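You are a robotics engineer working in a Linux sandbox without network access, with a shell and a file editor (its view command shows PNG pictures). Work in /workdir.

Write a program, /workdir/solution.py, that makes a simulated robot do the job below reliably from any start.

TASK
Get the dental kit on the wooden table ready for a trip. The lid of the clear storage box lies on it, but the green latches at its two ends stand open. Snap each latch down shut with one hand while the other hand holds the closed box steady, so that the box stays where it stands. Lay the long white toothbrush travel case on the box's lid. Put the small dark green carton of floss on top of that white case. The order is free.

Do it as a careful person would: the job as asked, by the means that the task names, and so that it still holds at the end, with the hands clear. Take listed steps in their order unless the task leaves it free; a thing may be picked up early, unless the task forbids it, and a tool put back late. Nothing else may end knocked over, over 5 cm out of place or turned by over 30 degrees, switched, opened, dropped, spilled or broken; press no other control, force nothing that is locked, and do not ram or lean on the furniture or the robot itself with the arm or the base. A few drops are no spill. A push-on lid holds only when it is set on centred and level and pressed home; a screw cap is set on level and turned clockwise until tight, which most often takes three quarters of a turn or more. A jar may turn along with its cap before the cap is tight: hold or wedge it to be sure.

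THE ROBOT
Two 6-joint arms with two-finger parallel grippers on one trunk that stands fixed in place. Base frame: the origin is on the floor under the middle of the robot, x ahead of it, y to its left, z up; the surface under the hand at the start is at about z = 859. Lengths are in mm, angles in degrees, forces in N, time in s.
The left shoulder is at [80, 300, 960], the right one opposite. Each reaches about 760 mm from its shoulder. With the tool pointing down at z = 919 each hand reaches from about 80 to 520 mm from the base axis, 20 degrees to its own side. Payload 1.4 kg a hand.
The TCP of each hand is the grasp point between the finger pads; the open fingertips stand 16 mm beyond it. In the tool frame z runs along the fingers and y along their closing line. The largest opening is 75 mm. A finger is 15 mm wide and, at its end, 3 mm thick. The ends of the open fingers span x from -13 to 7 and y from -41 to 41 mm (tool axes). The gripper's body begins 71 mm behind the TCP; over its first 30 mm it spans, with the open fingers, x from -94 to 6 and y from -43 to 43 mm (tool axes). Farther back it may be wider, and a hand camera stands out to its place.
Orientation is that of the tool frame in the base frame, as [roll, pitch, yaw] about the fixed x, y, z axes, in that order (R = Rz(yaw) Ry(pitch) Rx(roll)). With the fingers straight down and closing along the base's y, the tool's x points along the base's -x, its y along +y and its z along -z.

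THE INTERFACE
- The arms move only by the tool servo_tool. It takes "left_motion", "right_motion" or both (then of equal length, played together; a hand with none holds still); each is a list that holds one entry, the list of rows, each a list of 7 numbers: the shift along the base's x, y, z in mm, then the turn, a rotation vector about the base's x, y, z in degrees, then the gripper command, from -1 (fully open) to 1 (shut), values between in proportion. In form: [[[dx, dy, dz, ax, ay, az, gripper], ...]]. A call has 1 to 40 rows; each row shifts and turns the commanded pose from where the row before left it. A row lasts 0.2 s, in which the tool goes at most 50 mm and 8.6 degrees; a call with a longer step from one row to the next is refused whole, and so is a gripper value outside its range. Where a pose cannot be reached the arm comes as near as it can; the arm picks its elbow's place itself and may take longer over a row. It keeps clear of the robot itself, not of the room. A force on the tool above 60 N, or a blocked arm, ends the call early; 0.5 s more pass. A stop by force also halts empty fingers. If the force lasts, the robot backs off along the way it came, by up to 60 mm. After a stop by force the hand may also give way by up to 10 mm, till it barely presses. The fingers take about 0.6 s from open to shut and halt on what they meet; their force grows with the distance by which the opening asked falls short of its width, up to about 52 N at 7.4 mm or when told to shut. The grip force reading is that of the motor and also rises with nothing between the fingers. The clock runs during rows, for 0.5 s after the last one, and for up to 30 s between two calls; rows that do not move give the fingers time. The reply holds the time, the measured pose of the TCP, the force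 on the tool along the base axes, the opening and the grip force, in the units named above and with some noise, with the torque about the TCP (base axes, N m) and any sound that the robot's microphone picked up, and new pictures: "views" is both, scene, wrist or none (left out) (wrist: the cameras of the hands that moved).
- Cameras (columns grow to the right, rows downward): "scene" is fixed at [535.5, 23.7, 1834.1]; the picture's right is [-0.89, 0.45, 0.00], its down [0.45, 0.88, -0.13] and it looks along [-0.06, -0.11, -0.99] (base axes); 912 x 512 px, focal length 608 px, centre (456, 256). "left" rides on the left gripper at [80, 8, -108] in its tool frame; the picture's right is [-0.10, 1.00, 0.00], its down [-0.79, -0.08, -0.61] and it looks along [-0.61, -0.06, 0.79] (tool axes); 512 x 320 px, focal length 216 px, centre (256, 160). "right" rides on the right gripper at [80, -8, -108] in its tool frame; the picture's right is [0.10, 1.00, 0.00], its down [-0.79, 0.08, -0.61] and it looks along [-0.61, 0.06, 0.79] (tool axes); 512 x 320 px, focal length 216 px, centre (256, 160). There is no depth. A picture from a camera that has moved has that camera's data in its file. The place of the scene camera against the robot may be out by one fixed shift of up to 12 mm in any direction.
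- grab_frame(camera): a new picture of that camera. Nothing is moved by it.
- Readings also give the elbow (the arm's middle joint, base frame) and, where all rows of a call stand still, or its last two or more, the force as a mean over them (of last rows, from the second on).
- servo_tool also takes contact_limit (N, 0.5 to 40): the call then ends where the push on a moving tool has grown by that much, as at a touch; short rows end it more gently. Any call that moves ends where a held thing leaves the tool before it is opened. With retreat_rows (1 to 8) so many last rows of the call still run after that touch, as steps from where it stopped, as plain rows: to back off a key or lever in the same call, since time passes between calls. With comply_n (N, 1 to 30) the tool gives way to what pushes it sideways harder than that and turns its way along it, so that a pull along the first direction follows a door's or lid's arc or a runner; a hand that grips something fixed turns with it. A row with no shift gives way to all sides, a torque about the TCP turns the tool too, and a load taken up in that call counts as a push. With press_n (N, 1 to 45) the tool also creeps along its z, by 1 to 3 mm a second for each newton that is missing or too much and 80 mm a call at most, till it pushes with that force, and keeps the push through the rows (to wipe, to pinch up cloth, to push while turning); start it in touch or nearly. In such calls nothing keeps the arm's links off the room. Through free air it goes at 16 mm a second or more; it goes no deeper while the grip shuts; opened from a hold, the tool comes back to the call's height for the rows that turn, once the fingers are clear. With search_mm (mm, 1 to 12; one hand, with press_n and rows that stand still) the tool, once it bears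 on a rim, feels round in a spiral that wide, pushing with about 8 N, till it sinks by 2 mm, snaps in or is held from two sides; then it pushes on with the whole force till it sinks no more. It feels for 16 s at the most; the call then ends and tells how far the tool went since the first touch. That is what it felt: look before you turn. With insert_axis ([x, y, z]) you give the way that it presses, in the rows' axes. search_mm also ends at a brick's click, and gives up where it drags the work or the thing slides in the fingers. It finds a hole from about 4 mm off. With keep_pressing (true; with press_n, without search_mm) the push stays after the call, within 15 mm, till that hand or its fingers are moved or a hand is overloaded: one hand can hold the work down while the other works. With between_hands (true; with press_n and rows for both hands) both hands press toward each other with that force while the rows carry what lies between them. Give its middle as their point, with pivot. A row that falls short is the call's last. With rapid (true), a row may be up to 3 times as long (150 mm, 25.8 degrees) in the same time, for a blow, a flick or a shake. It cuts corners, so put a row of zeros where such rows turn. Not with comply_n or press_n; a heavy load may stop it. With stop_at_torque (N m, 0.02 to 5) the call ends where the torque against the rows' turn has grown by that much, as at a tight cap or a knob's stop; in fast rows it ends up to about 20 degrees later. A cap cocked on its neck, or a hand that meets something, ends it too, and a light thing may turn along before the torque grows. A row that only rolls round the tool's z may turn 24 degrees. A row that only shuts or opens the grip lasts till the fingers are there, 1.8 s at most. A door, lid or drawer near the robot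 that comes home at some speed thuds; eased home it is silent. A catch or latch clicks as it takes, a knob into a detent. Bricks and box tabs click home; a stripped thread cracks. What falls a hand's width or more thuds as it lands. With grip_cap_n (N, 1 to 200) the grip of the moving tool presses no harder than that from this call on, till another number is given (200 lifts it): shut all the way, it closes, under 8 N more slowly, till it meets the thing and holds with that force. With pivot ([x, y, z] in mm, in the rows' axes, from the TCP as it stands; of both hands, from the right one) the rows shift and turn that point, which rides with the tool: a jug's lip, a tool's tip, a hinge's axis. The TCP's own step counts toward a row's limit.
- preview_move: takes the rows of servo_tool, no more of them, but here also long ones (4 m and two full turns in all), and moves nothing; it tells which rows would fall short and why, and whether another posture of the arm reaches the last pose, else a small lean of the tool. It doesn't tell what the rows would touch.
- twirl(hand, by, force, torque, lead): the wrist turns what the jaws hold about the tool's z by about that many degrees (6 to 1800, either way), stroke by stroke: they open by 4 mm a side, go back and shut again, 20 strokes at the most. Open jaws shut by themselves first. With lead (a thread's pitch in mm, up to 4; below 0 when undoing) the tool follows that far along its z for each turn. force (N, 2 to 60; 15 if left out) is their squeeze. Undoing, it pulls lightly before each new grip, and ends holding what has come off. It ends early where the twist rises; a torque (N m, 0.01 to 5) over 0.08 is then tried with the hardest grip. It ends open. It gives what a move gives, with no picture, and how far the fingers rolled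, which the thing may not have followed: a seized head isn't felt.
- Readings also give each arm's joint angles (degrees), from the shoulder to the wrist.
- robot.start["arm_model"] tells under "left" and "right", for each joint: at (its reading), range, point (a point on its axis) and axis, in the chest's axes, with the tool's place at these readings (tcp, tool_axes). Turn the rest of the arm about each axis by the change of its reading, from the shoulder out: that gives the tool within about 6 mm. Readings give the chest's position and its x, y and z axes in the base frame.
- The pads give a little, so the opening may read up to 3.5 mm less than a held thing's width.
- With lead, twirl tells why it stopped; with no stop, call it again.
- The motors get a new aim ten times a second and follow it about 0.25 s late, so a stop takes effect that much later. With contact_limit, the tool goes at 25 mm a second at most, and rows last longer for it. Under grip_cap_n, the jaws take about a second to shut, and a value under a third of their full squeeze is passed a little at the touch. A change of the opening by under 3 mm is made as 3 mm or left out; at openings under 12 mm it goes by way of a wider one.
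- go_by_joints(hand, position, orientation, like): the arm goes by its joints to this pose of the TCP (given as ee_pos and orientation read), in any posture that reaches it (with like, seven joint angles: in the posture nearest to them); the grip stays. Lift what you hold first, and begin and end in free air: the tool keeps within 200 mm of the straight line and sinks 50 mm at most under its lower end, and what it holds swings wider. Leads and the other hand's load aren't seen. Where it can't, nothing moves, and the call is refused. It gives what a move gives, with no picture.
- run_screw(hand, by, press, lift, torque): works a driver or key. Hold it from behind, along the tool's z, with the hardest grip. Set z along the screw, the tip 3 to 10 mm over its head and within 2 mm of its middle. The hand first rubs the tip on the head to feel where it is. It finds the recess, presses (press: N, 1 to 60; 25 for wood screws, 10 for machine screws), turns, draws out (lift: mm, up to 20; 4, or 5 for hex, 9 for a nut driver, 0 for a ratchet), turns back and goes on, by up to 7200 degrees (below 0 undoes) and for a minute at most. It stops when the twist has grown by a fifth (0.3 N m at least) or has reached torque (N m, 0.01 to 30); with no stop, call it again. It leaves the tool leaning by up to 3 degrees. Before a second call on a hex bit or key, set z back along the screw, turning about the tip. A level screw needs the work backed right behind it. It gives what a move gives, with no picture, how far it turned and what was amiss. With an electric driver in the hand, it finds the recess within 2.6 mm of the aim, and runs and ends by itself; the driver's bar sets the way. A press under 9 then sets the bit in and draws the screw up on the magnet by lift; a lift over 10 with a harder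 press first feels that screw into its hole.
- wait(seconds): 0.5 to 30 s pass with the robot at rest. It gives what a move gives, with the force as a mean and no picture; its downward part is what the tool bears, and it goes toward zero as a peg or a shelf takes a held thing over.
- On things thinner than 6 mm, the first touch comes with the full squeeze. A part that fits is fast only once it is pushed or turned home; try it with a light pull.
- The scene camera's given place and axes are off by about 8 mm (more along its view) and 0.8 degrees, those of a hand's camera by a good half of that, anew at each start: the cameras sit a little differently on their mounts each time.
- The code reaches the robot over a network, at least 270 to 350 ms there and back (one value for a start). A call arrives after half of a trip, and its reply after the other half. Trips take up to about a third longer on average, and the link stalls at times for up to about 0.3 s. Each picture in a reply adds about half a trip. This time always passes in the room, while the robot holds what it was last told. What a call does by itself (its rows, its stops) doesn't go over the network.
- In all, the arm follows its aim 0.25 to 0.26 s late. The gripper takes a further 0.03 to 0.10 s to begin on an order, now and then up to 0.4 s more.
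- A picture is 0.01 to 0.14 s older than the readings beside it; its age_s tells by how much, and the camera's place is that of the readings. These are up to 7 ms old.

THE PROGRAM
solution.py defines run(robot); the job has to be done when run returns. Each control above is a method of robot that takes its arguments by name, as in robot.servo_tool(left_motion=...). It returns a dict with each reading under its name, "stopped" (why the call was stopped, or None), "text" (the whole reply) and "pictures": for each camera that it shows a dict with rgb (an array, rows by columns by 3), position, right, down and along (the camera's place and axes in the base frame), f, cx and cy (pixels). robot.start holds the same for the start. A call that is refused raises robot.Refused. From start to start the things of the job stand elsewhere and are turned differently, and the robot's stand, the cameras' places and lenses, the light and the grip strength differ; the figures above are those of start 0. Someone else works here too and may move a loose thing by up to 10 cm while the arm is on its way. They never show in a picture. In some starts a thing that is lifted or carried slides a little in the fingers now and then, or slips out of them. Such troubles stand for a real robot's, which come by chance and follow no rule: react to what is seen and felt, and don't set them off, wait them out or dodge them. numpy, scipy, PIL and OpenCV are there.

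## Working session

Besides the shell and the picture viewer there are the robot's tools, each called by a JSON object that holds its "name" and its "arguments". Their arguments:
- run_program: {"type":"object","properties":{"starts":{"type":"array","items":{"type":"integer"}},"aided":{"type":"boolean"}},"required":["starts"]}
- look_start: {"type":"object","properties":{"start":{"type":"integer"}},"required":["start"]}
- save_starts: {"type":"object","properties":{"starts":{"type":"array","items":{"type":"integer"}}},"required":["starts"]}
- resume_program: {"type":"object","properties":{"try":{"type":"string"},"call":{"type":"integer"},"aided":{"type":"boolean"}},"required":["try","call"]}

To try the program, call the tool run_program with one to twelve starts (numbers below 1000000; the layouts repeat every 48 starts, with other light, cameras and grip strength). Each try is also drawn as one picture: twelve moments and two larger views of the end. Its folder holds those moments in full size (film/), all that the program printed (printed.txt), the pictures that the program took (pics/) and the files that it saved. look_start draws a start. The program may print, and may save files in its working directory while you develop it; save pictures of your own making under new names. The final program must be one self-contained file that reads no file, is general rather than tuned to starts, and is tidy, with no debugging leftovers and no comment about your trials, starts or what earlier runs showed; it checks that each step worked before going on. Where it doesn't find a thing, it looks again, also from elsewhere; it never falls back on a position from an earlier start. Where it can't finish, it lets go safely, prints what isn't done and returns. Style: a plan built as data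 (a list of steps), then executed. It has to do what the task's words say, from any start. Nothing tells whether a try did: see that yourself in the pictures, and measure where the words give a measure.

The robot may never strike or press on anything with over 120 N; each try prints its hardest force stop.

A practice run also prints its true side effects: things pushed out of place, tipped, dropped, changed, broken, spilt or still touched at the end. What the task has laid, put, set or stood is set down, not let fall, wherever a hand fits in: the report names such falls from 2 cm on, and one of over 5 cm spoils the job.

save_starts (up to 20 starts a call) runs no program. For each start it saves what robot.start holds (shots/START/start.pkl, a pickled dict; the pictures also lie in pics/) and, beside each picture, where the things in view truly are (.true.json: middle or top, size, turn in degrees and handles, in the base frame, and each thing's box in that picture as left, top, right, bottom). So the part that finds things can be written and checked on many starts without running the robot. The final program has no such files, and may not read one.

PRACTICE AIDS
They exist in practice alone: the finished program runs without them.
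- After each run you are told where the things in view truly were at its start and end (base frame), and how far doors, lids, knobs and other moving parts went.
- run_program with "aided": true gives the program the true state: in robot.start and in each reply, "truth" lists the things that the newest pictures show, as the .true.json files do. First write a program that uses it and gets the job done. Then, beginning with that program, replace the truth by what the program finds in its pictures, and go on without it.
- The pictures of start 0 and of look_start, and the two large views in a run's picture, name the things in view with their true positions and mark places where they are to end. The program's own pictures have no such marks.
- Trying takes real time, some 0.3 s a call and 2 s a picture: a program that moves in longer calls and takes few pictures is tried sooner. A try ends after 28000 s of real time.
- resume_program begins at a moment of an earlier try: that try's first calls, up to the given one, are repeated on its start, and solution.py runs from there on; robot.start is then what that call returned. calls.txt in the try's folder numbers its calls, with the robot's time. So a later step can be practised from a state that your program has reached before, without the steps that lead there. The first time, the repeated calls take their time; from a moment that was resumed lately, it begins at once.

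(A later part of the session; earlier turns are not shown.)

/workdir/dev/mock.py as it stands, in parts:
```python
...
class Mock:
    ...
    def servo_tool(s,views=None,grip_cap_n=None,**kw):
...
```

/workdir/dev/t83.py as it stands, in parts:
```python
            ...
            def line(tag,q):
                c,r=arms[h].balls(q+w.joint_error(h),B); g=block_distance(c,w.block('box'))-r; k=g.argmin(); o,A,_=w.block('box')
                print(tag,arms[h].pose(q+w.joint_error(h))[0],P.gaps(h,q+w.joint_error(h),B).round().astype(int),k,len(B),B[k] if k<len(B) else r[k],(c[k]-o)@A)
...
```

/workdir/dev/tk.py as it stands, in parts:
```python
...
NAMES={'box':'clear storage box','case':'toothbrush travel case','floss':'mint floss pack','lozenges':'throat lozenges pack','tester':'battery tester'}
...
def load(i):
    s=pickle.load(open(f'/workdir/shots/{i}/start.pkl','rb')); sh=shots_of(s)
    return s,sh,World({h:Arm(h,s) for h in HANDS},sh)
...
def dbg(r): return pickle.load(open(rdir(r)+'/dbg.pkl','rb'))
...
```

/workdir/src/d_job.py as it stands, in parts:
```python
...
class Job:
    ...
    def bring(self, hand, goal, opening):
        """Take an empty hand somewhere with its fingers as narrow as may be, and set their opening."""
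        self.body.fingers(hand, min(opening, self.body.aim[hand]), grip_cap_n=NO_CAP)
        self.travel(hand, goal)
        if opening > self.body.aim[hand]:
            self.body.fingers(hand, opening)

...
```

{"name": "resume_program", "arguments": {"try": "059_start146", "call": 91, "aided": true}}

```text
start 146: the program ran to its end; ended at 365 s after 72 calls; force stops 0; side effects: green pack broken; picture: runs/060_start146/film.png
truly, at the start (base frame, mm): clear storage box middle [549.0, 41.0, 905.0], turned 175.0 degrees; clear box front latch middle [565.0, 182.0, 952.0], turned to 90.0 degrees (shut 0.0, open 90.0); clear box back latch middle [542.0, -100.0, 952.0], turned to 90.0 degrees (shut 0.0, open 90.0); toothbrush travel case middle [627.0, -166.0, 887.0], turned -108.0 degrees; clear box lid middle [549.0, 41.0, 946.0], turned 175.0 degrees; mint floss pack middle [486.0, 274.0, 879.0], turned 0.0 degrees; whitening strips box middle [540.0, 112.0, 889.0], turned 175.0 degrees; throat lozenges pack middle [648.0, 264.0, 891.0], turned 179.0 degrees; toothbrush middle [578.0, 27.0, 912.0], turned 175.0 degrees; floss picks box middle [546.0, 1.0, 889.0], turned 175.0 degrees; guest towel middle [632.0, -474.0, 870.0], its own corners [[378.0, -313.0, 871.0], [367.0, -604.0, 873.0], [868.0, -627.0, 871.0], [879.0, -335.0, 871.0]], 100% lying open; cotton scarf middle [649.0, 575.0, 870.0], its own corners [[399.0, 833.0, 871.0], [397.0, 337.0, 872.0], [897.0, 321.0, 871.0], [898.0, 818.0, 871.0]], 100% lying open; rechargeable battery middle [767.0, 130.0, 881.0], turned -95.0 degrees; rechargeable battery middle [766.0, 99.0, 881.0], turned -91.0 degrees; rechargeable battery middle [765.0, 68.0, 881.0], turned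 -87.0 degrees; battery dish middle [765.0, 52.0, 879.0], turned -91.0 degrees
truly, at the end (base frame, mm): clear storage box middle [550.0, 41.0, 905.0], turned 175.0 degrees; clear box front latch middle [566.0, 173.0, 933.0], turned to -0.0 degrees (shut 0.0, open 90.0); clear box back latch middle [544.0, -92.0, 933.0], turned to -0.0 degrees (shut 0.0, open 90.0); toothbrush travel case middle [541.0, 36.0, 968.0], turned -42.0 degrees; clear box lid middle [550.0, 41.0, 946.0], turned 175.0 degrees; mint floss pack middle [487.0, 276.0, 879.0], turned 0.0 degrees; throat lozenges pack middle [648.0, 264.0, 891.0], turned 179.0 degrees; whitening strips box middle [541.0, 112.0, 889.0], turned 175.0 degrees; toothbrush middle [579.0, 27.0, 912.0], turned 175.0 degrees; floss picks box middle [547.0, 1.0, 889.0], turned 175.0 degrees; rechargeable battery middle [767.0, 130.0, 881.0], turned -95.0 degrees; rechargeable battery middle [766.0, 99.0, 881.0], turned -91.0 degrees; cotton scarf middle [649.0, 575.0, 870.0], its own corners [[399.0, 833.0, 871.0], [397.0, 337.0, 872.0], [897.0, 321.0, 871.0], [898.0, 818.0, 871.0]], 100% lying open; rechargeable battery middle [765.0, 68.0, 881.0], turned -87.0 degrees; battery dish middle [765.0, 52.0, 879.0], turned -91.0 degrees; rechargeable battery middle [765.0, 37.0, 881.0], turned -95.0 degrees
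truly, parts that move: clear box front latch turns from 0 (shut) to 90 (open) degrees: 90 at the start, -0 to 90 on the way, -0 at the end; clear box back latch turns from 0 (shut) to 90 (open) degrees: 90 at the start, -0 to 90 on the way, -0 at the end; battery tester button slides from 0 (shut) to 2 (open) mm: -0 at the start, -0 to -0 on the way, -0 at the end
6 28.4>29.0/4 28.0>28.3/0SC 28.4>28.3/0 28.4>28.3/0 28.4>28.3/0 28.4>28.3/0
10 28.2>28.3/0 28.2>28.3/0 28.2>28.3/0 28.2>28.3/0 28.2>28.3/0 28.2>28.3/0
21 28.4>28.3/0 28.4>28.3/0 28.4>28.3/0 28.4>28.3/0 28.4>28.3/0 28.4>28.3/0
6 27.3>27.3/0 27.3>27.3/0 27.3>27.3/0 27.3>27.3/0 27.3>27.3/0 27.3>27.3/0
10 27.5>27.3/0 27.5>27.3/0 27.5>27.3/0 27.5>27.3/0 27.5>27.3/0 27.5>27.3/0
21 27.4>27.3/0 27.4>27.3/0 27.4>27.3/0 27.4>27.3/0 27.4>27.3/0 27.4>27.3/0
```

```bash
cd /workdir; cat > solution.py <<'EOF'
def run(robot):
    W=[robot.start['left_gripper_width']]
    def go(w,rows=4):
        w=W[0]-round(W[0]-w)+0.1
        r=robot.servo_tool(left_motion=[[[0]*6+[1-w/37.5]]*rows]); W[0]=r['left_gripper_width']
        return '%.1f>%.1f/%.0f%s%s'%(w,W[0],r['left_grasp_force'],'S'*bool(r['stopped']),'C'*('crack' in r['text']))
    for ask,n in ((26.4,14),(25.4,8),(24.4,4),(23.4,4)):
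        o=[]
        for _ in range(n):
            go(48); o.append(go(ask))
            if 'C' in o[-1]: print(*o); return
        print(*o)
EOF
```

```text
(no output)
```

{"name": "resume_program", "arguments": {"try": "059_start146", "call": 91, "aided": true}}

```text
start 146: the program ran to its end; ended at 250 s after 8 calls; force stops 0; side effects: green pack broken; green pack is still touched; picture: runs/061_start146/film.png
truly, at the start (base frame, mm): clear storage box middle [549.0, 41.0, 905.0], turned 175.0 degrees; clear box front latch middle [565.0, 182.0, 952.0], turned to 90.0 degrees (shut 0.0, open 90.0); clear box back latch middle [542.0, -100.0, 952.0], turned to 90.0 degrees (shut 0.0, open 90.0); toothbrush travel case middle [627.0, -166.0, 887.0], turned -108.0 degrees; clear box lid middle [549.0, 41.0, 946.0], turned 175.0 degrees; mint floss pack middle [486.0, 274.0, 879.0], turned 0.0 degrees; whitening strips box middle [540.0, 112.0, 889.0], turned 175.0 degrees; throat lozenges pack middle [648.0, 264.0, 891.0], turned 179.0 degrees; toothbrush middle [578.0, 27.0, 912.0], turned 175.0 degrees; floss picks box middle [546.0, 1.0, 889.0], turned 175.0 degrees; guest towel middle [632.0, -474.0, 870.0], its own corners [[378.0, -313.0, 871.0], [367.0, -604.0, 873.0], [868.0, -627.0, 871.0], [879.0, -335.0, 871.0]], 100% lying open; cotton scarf middle [649.0, 575.0, 870.0], its own corners [[399.0, 833.0, 871.0], [397.0, 337.0, 872.0], [897.0, 321.0, 871.0], [898.0, 818.0, 871.0]], 100% lying open; rechargeable battery middle [767.0, 130.0, 881.0], turned -95.0 degrees; rechargeable battery middle [766.0, 99.0, 881.0], turned -91.0 degrees; rechargeable battery middle [765.0, 68.0, 881.0], turned -87.0 degrees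; battery dish middle [765.0, 52.0, 879.0], turned -91.0 degrees
truly, at the end (base frame, mm): clear storage box middle [550.0, 41.0, 905.0], turned 175.0 degrees; clear box front latch middle [566.0, 173.0, 933.0], turned to -0.0 degrees (shut 0.0, open 90.0); clear box back latch middle [544.0, -92.0, 933.0], turned to -0.0 degrees (shut 0.0, open 90.0); toothbrush travel case middle [541.0, 36.0, 968.0], turned -42.0 degrees; clear box lid middle [550.0, 41.0, 946.0], turned 175.0 degrees; mint floss pack middle [486.0, 276.0, 879.0], turned 0.0 degrees; throat lozenges pack middle [648.0, 264.0, 891.0], turned 179.0 degrees; whitening strips box middle [541.0, 112.0, 889.0], turned 175.0 degrees; toothbrush middle [579.0, 27.0, 912.0], turned 175.0 degrees; floss picks box middle [547.0, 1.0, 889.0], turned 175.0 degrees; rechargeable battery middle [767.0, 130.0, 881.0], turned -95.0 degrees; rechargeable battery middle [766.0, 99.0, 881.0], turned -91.0 degrees; cotton scarf middle [649.0, 575.0, 870.0], its own corners [[399.0, 833.0, 871.0], [397.0, 337.0, 872.0], [897.0, 321.0, 871.0], [898.0, 818.0, 871.0]], 100% lying open; rechargeable battery middle [765.0, 68.0, 881.0], turned -87.0 degrees; battery dish middle [765.0, 52.0, 879.0], turned -91.0 degrees; rechargeable battery middle [765.0, 37.0, 881.0], turned -95.0 degrees
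truly, parts that move: clear box front latch turns from 0 (shut) to 90 (open) degrees: 90 at the start, -0 to 90 on the way, -0 at the end; clear box back latch turns from 0 (shut) to 90 (open) degrees: 90 at the start, -0 to 90 on the way, -0 at the end
26.4>26.9/10 26.0>26.9/11 26.0>26.9/7 26.0>26.2/3SC
```

```bash
cd /workdir/runs; tail -n 22 047*/solution.py | cut -c1-200; python3 - <<'EOF'
import itertools,glob
for r in('047','048','050'):
    for l in open(glob.glob(r+'*/printed.txt')[0]): print(r,' '.join('%s*%d'%(k,len(list(g))) for k,g in itertools.groupby(l.split()))[:260])
EOF
tail -n 14 049*/solution.py | cut -c1-200;  tail -n 12 050*/solution.py | cut -c1-200; cd ../dev; cat > t90.py <<'EOF'
from tk import *
for f in sorted(glob.glob('../runs/0[1-5]*/dbg.pkl')):
    try: D,MV,S=pickle.load(open(f,'rb')); size=D[-1]['truth'][NAMES['floss']]['size'][:2]
    except Exception: continue
    for k,(n,kw,r) in enumerate(MV[:-3]):
        if 'left_motion' in kw and kw.get('grip_cap_n',200)<12 and r['left_gripper_width']>10 and kw['left_motion'][0][-1][6]==1:
            w=r['left_gripper_width']; s=min(size,key=lambda s:abs(s-w))
            print('%s/%d%s%+.1f%s'%(f.split('/')[2].replace('_start',':')[1:],kw['grip_cap_n'],'NL'[s>40],w-s,'C'*('crack' in r['text'])),end=' ')
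EOF
python3 t90.py
```

```text
import numpy as np
def run(robot):
    s=[1]
    def raw(w,n=1,move=True,**k):
        s[0]*=-1
        return robot.servo_tool(left_motion=[[[0,0,0.3*s[0]*move,0,0,0,1-w/37.5]]*n],**k)
    f=lambda r:'%.1f/%.0f'%(r['left_gripper_width'],r['left_grasp_force'])
    for name,step,k in (('plain5.5',5.5,{}),('cap200 5.5',5.5,dict(grip_cap_n=200)),('plain3.2',3.2,{}),('plain2',2,{}),('plain1',1,{}),('plain20',20,{})):
        out=[]
        for i in range(40 if step>3 else 10):
            raw(60,1,False,**k); a=raw(30+step,2,False,**k); r=raw(30,**k); r2=raw(30,2,False)
            out.append('%.1f>%s>%.1f'%(a['left_gripper_width'],f(r),r2['left_gripper_width']))
        print(name,' '.join(out))
047 plain5.5*1 35.1>30.0/0>30.0*40
047 cap200*1 5.5*1 35.1>30.0/0>30.0*40
047 plain3.2*1 33.0>30.0/0>30.0*40
047 plain2*1 31.9>29.0/0>29.0*10
047 plain1*1 31.1>31.1/0>31.1*10
047 plain20*1 50.0>30.0/0>30.0*40
048 
048 28.5*1 3.1*1
048 29.4/6*11 29.6/5*1 29.6/6*5 29.6/7*1 29.8/6*2 29.8/7*1 29.8/6*3 29.8/5*1 29.8/6*25
048 28.0*1 3.1*1
048 27.9/2S*1 28.1/1*2 28.3/0*4 28.6/0*1 26.7/13*1 27.9/2*1 28.1/1*2 28.3/0*12 28.6/0*6
048 28.5*1 5.5*1
048 28.6/0*30
048 28*1 5.5*1
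048 28.6/0*30
050 
050 8*1 4*1
050 29.0/9/3.4*1 29.0/10/3.4*1 28.3/11/3.5*1 27.9/12/3.7*1 27.9/10/3.5*1 28.1/7/3.4*1 27.9/10/3.2*1 27.7/12/3.2*1 27.9/8/3.2*1 28.1/6/3.5*1 27.9/9/3.4*1 27.9/10/3.6*1 27.7/12/3.4*1 27.9/8/3.3*1 27.9/11/3.3*1 27.7/10/3.2*1 25.2/6/3.6*1 CRACK*1
import numpy as np
def run(robot):
    s=[1]
    def raw(w,n=4,move=0,**k):
        s[0]*=-1
        return robot.servo_tool(right_motion=[[[0,0,move*s[0],0,0,0,1-w/37.5]]*n],**k)
    f=lambda r:'%.1f/%.0f%s'%(r['right_gripper_width'],r['right_grasp_force'],'S' if r['stopped'] else '')
    r=raw(0,grip_cap_n=5); W=r['right_gripper_width']+0.4; print(W)
    raw(60,grip_cap_n=200)
    for n,step in ((1,6),(2,6),(4,6),(1,3.3),(4,3.3)):
        print('\nrows',n,'step',step)
        for d in np.arange(0.5,4.6,0.25):
            raw(66,1); raw(W-d+step,1); r=raw(W-d,n); r2=raw(W-d,3,0.1)
            print('%.2f:%s,%.0f'%(d,f(r),r2['right_grasp_force']),end=' ')
import numpy as np
def run(robot):
    def raw(w,n=4,**k): return robot.servo_tool(left_motion=[[[0,0,0,0,0,0,1-w/37.5]]*n],**k)
    o=robot.start['left_gripper_width']
    for cap,rows,n in ((8,4,40),(8,1,30),(7,1,30),(4,1,30)):
        print('\n',cap,rows)
        for i in range(n):
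            t=raw(o+3-(i*0.7)%6,1,grip_cap_n=cap)['t']; r=raw(0,rows,grip_cap_n=cap)
            print('%.1f/%.0f/%.1f%s'%(r['left_gripper_width'],r['left_grasp_force'],r['t']-t,'S' if r['stopped'] else ''),end=' ')
            if 'crack' in r['text']: print('CRACK'); return
14:11/9L-1.3 14:13/9L-0.2 14:9/9N-0.8 16:1/9L-0.1 16:11/9L-1.3 16:13/9L-0.2 16:20/9L-0.6 16:26/9L+0.2 16:9/9N-0.8 17:11/9L-0.6 17:15/9N-0.8 17:20/9L-0.6 17:35/9N-0.4 17:74/9L-0.3 18:15/9N-0.2 18:2/9L-1.4 18:21/9N-0.4 18:22/9N-0.5 18:3/9L-1.1 18:33/9N-0.7 18:8/9N-0.6 21:52/9N-1.4 21:53/9N-0.6 21:55/9L-1.6 21:58/9N-0.6 21:60/9N-0.9 21:62/9L-0.3 21:64/9L-0.9 21:65/9N-0.2 21:66/9N-1.2 21:67/9N+0.0 21:67/9N+0.0 21:71/9N-0.8 21:72/9N-0.1 22:48/9L-0.7 22:49/9L-1.1 22:57/9L-0.5 22:59/9L-0.6 22:61/9L-1.2 22:68/9L-1.2 22:73/9L-6.0C 22:75/9N-1.1 22:76/9L-0.8 22:77/9L-0.2 22:78/9N-0.6 22:79/9L-0.5 32:57/4L-0.9 32:73/4L-1.3 32:75/4L-0.2 32:76/4L-0.5 33:57/4L-0.9 33:59/4L-0.4 33:61/4L-0.8 33:75/4N-1.3 33:76/4L-0.5 34:100/4N-1.3 34:101/4N-0.4 34:102/4L+0.7 34:103/4L-0.6 34:104/4N-0.7 34:105/4L+1.7 34:106/4N-1.8 34:107/4L-0.6 34:96/4L-0.2 34:97/4L-0.6 34:98/4N-0.6 34:99/4N-0.7 39:102/4N-0.4 39:105/4L+1.7 39:108/4N-0.8 39:109/4L-0.2 39:109/4L-0.2 39:110/4L-1.0 39:111/4N-2.1 39:112/4L-0.9 39:113/4N-0.2 39:114/4N-0.9 39:116/4L-1.0 39:57/4L-0.9 39:99/4L-0.8 40:117/4N-0.9 40:118/4N-0.7 40:119/4N-0.9 40:120/4N-3.0C 40:121/4L-0.9 40:122/4L-0.3 40:123/4L+0.0 40:123/4L+0.0 40:80/4L-6.0C 40:81/4N-0.8 40:82/4L-0.5 40:83/4N+0.0 56:105/4L+2.3 56:153/4L+1.7 58:105/4L+2.6 58:126/4L+1.8 58:153/4L+1.7 
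```

```bash
cd /workdir; grep -m1 -B2 "width" runs/059_start144/log.txt | cut -c1-80; cat > solution.py <<'EOF'
import numpy as np, pickle
def run(robot):
    rng=np.random.default_rng(0); s=[1]; out=[]; T=[0]
    def raw(w,n=1,move=0,**k):
        s[0]*=-1 if move else 1
        r=robot.servo_tool(right_motion=[[[0,0,move*s[0]/n,0,0,0,1-w/37.5]]*n],**k); dt=r['t']-T[0]; T[0]=r['t']
        return w,r['right_gripper_width'],r['right_grasp_force'],round(dt,1),r['stopped']
    W=raw(0,4,grip_cap_n=5)[1]+0.4; print(W); raw(66,grip_cap_n=200)
    for i in range(500):
        d=rng.uniform(0.2,3.2); step=rng.choice([6,20])+rng.uniform(0,1); n=int(rng.choice([1,4])); move=float(rng.choice([0,0.3]))
        a=raw(W-d+step,1); r=raw(W-d,n,move)
        out.append((d,step,n,move,a,r))
    pickle.dump((W,out),open('o.pkl','wb'))
EOF
```

```text
   20 observe #66 right [['case']] [ 1.4 -0.4  1.5] fi 96/89/0 bo 100/79/0 te!47
   fingers 0 48.5 13.1
   width 48.5 13.1 #67
```

{"name": "resume_program", "arguments": {"try": "059_start144", "call": 66, "aided": true}}

```text
start 144: the program ran to its end; ended at 1716 s after 1002 calls; force stops 0; side effects: case top is still touched; picture: runs/062_start144/film.png
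truly, at the start (base frame, mm): clear storage box middle [530.0, -64.0, 894.0], turned -166.0 degrees; clear box front latch middle [501.0, 75.0, 941.0], turned to 90.0 degrees (shut 0.0, open 90.0); clear box back latch middle [568.0, -200.0, 941.0], turned to 90.0 degrees (shut 0.0, open 90.0); toothbrush travel case middle [553.0, -347.0, 875.0], turned 84.0 degrees; clear box lid middle [530.0, -64.0, 935.0], turned -166.0 degrees; mint floss pack middle [471.0, 200.0, 868.0], turned -138.0 degrees; floss picks box middle [539.0, -103.0, 878.0], turned -166.0 degrees; toothbrush middle [562.0, -69.0, 901.0], turned -166.0 degrees; throat lozenges pack middle [620.0, 112.0, 878.0], turned 173.0 degrees; whitening strips box middle [499.0, 0.0, 878.0], turned -166.0 degrees; guest towel middle [588.0, -559.0, 859.0], its own corners [[351.0, -373.0, 860.0], [311.0, -662.0, 862.0], [808.0, -734.0, 860.0], [848.0, -445.0, 860.0]], 100% lying open; battery tester button middle [753.0, -289.0, 879.0], slid to -0.0 (shut 0.0, open 2.0); cotton scarf middle [708.0, 484.0, 859.0], its own corners [[485.0, 765.0, 860.0], [434.0, 271.0, 861.0], [929.0, 207.0, 860.0], [980.0, 701.0, 860.0]], 100% lying open; battery tester middle [771.0, -279.0, 870.0], turned -105.0 degrees; rechargeable battery middle [763.0, -125.0, 870.0], turned -93.0 degrees; rechargeable battery middle [767.0, -94.0, 870.0], turned -97.0 degrees
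truly, at the end (base frame, mm): clear storage box middle [530.0, -64.0, 894.0], turned -166.0 degrees; clear box front latch middle [504.0, 66.0, 922.0], turned to -0.0 degrees (shut 0.0, open 90.0); clear box back latch middle [566.0, -192.0, 922.0], turned to -0.0 degrees (shut 0.0, open 90.0); toothbrush travel case middle [553.0, -346.0, 875.0], turned 84.0 degrees; clear box lid middle [530.0, -64.0, 935.0], turned -166.0 degrees; mint floss pack middle [471.0, 200.0, 868.0], turned -138.0 degrees; battery tester button middle [753.0, -289.0, 879.0], slid to -0.0 (shut 0.0, open 2.0); guest towel middle [588.0, -559.0, 859.0], its own corners [[351.0, -373.0, 860.0], [311.0, -662.0, 862.0], [808.0, -734.0, 860.0], [848.0, -445.0, 860.0]], 100% lying open; battery tester middle [771.0, -279.0, 870.0], turned -105.0 degrees; floss picks box middle [539.0, -103.0, 878.0], turned -166.0 degrees; toothbrush middle [562.0, -69.0, 901.0], turned -166.0 degrees; rechargeable battery middle [763.0, -125.0, 870.0], turned -93.0 degrees; rechargeable battery middle [767.0, -94.0, 870.0], turned -97.0 degrees; whitening strips box middle [499.0, 0.0, 878.0], turned -166.0 degrees; rechargeable battery middle [770.0, -63.0, 870.0], turned -101.0 degrees; battery dish middle [772.0, -48.0, 868.0], turned -97.0 degrees
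truly, parts that move: clear box front latch turns from 0 (shut) to 90 (open) degrees: 90 at the start, -0 to 90 on the way, -0 at the end; clear box back latch turns from 0 (shut) to 90 (open) degrees: 90 at the start, -0 to 90 on the way, -0 at the end; battery tester button slides from 0 (shut) to 2 (open) mm: -0 at the start, -0 to -0 on the way, -0 at the end
48.9
```

```bash
cd /workdir; cat > dev/t91.py <<'EOF'
import pickle,glob,numpy as np
W,o=pickle.load(open(sorted(glob.glob('/workdir/runs/*/o.pkl'))[-1],'rb')); print(W,len(o),{x[5][4] and x[5][4][:70] for x in o},{x[4][4] and x[4][4][:70] for x in o})
for n in(1,4):
  for mv in(0,.3):
    for big in(0,1):
        L=sorted(x for x in o if x[2]==n and x[3]==mv and (x[1]>10)==big); s=''; last=None
        for x in L:
            b=int(x[0]*2)/2
            if b!=last: s+=' |%.1f:'%b; last=b
            s+=' %.0f%s'%(x[5][2],'S'*bool(x[5][4]))
        print(n,mv,'big' if big else 'small',s)
EOF
python3 dev/t91.py
```

```text
48.9 500 {None, 'stopped in row 1 (right hand): the held thing left the tool; the comma', 'stopped in row 2 (right hand): the held thing left the tool; the comma', 'stopped in row 3 (right hand): the held thing left the tool; the comma', 'stopped in row 4 (right hand): the held thing left the tool; the comma'} {None}
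1 0 small  |0.0: 2 2 3 3 3 3 |0.5: 13 2 2 49S 4 49S 50 50 |1.0: 5 20 6 20 7 7 7 |1.5: 11 11 7 11 9 14 14 |2.0: 14 15 10 15 15 15 15 14 15 |2.5: 14 20 19 19 20 20 20 |3.0: 20 20 20 20 21
1 0 big  |0.0: 2 2 2 0 2 2 12 |0.5: 49 50S 50S 50S 49S 50S |1.0: 6 6 6 7 6 |1.5: 7 8 10 11 11 11 14 8 14 14 14 14 8 9 9 9 |2.0: 14 10 15 14 11 11 11 15 15 15 15 15 15 15 15 16 |2.5: 14 15 16 20 19 20 19 19 19 19 20 19 20 |3.0: 19 20 20 20
1 0.3 small  |0.0: 2 0 2 2 2 2 1 |0.5: 49S 3 5 50 5 49S 50S 6 |1.0: 51 5 6 7 7 6 6 7 8 |1.5: 11 20 8 14 14 |2.0: 14 15 11 14 10 15 15 15 14 15 15 15 |2.5: 15 20 16 20 20 20 20 19 20 19 20 |3.0: 20 20 20 20 20
1 0.3 big  |0.0: 2 2 2 2 2 0 |0.5: 49 3 5 49S 5 4 4 50S 50S 49S 5 6 |1.0: 50 50S 6 6 6 5 6 5 6 7 7 6 6 6 |1.5: 7 8 14 14 15 14 10 14 |2.0: 10 14 11 11 15 15 14 15 15 |2.5: 16 19 19 20 19 16 19 19 19 20 20 20 20 20 19 |3.0: 20 20 19
4 0 small  |0.0: 1 1 1 2 2 2 2 |0.5: 49S 3 49 50S 4 50S 50S 3 49S 6 50S |1.0: 5 51S 50S 52 6 6 6 10 6 10 10 7 |1.5: 8 11 10 7 11 9 14 |2.0: 14 11 11 15 16 15 15 15 15 15 15 |2.5: 15 15 15 15 19 20 20 15 15 20 20 19 19 20 20 20 20 20 |3.0: 19 21 20
4 0 big  |0.0: 3 3 0 2 3 2 2 2 |0.5: 3 4 2 50S 3 4 49S 50S |1.0: 51S 6 6 6 6 6 6 6 |1.5: 7 11 11 10 9 11 11 14 14 14 14 14 9 8 10 14 15 14 |2.0: 14 14 11 15 15 15 15 15 |2.5: 15 15 20 19 20 20 20 20 |3.0: 20 20
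4 0.3 small  |0.0: 2 3 1 13 |0.5: 2 49 49 49S 2 50S 50S 49S 4 |1.0: 50S 6 5 6 7 6 6 10 6 7 6 |1.5: 11 14 14 9 10 14 14 9 8 9 14 14 15 14 14 14 |2.0: 9 10 15 15 15 15 14 |2.5: 15 19 19 15 15 20 20 20 19 |3.0: 20 19
4 0.3 big  |0.0: 0 2 1 2 4 2 0 2 |0.5: 1 49 49S 50S 4 4 49S 50S 50S 5 49S 6 50S |1.0: 6 6 6 50S 50S 6 50S 5 6 6 6 6 7 6 6 7 11 6 |1.5: 10 8 8 11 14 14 14 |2.0: 14 10 15 15 11 15 14 15 15 15 14 15 15 |2.5: 15 15 19 16 16 20 19 20 20 |3.0: 20 19 20 20 20
```

```bash
cd /workdir; cat > dev/t92.py <<'EOF'
import pickle,glob,numpy as np,cv2
W,o=pickle.load(open(sorted(glob.glob('/workdir/runs/*/o.pkl'))[-1],'rb'))
im=np.full((520,1000,3),255,np.uint8)
def P(x,y): return int(40+x*290),int(480-(y+.5)*110)
for v in np.arange(0,3.5,.5):
    cv2.line(im,P(v,-.5),P(v,3.7),(220,)*3); cv2.line(im,P(0,v),P(3.3,v),(220,)*3); cv2.putText(im,str(v),P(v-.04,-.7),0,.45,(0,0,0)); cv2.putText(im,str(v),P(-.12,v),0,.45,(0,0,0))
rng=np.random.default_rng(0)
for d,step,n,mv,a,r in o:
    aim=a[1]-round(a[1]-r[0]); F=r[2]
    c=(0,0,255) if F>40 and r[4] else (255,0,255) if F>40 else (0,160,0) if F<3.5 else (255,0,0) if F<8.5 else (0,160,220) if F<12.5 else (0,0,0) if F<17.5 else (130,130,130)
    cv2.circle(im,P(d,W-aim+rng.uniform(-.04,.04)),3,c,-1)
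cv2.imwrite('/workdir/dev/z.png',im)
print('open err',np.round(np.percentile([a[1]-a[0] for *_,a,r in o],[0,5,25,50,75,95,100]),2))
for lo,hi in((0,3.5),(3.5,8.5),(8.5,12.5),(12.5,17.5),(17.5,30),(30,99)):
    L=[x for x in o if lo<=x[5][2]<hi and x[2]==1 and x[3]==0]; print(lo,hi,'reading',sorted({x[5][1] for x in L}),'dt',np.percentile([x[5][3] for x in L],[0,50,100]))
EOF
python3 dev/t92.py
```

```text
open err [-1.33 -0.5  -0.25 -0.02  0.25  0.44  0.65]
0 3.5 reading [48.8, 49.0] dt [1.2 1.3 5.9]
3.5 8.5 reading [48.5] dt [1.1  1.35 2.  ]
8.5 12.5 reading [48.5] dt [1.2 1.5 2.1]
12.5 17.5 reading [48.2, 48.5] dt [1.1 1.3 1.6]
17.5 30 reading [48.2] dt [1.  1.4 1.7]
30 99 reading [48.0] dt [1.1 1.5 1.8]
```

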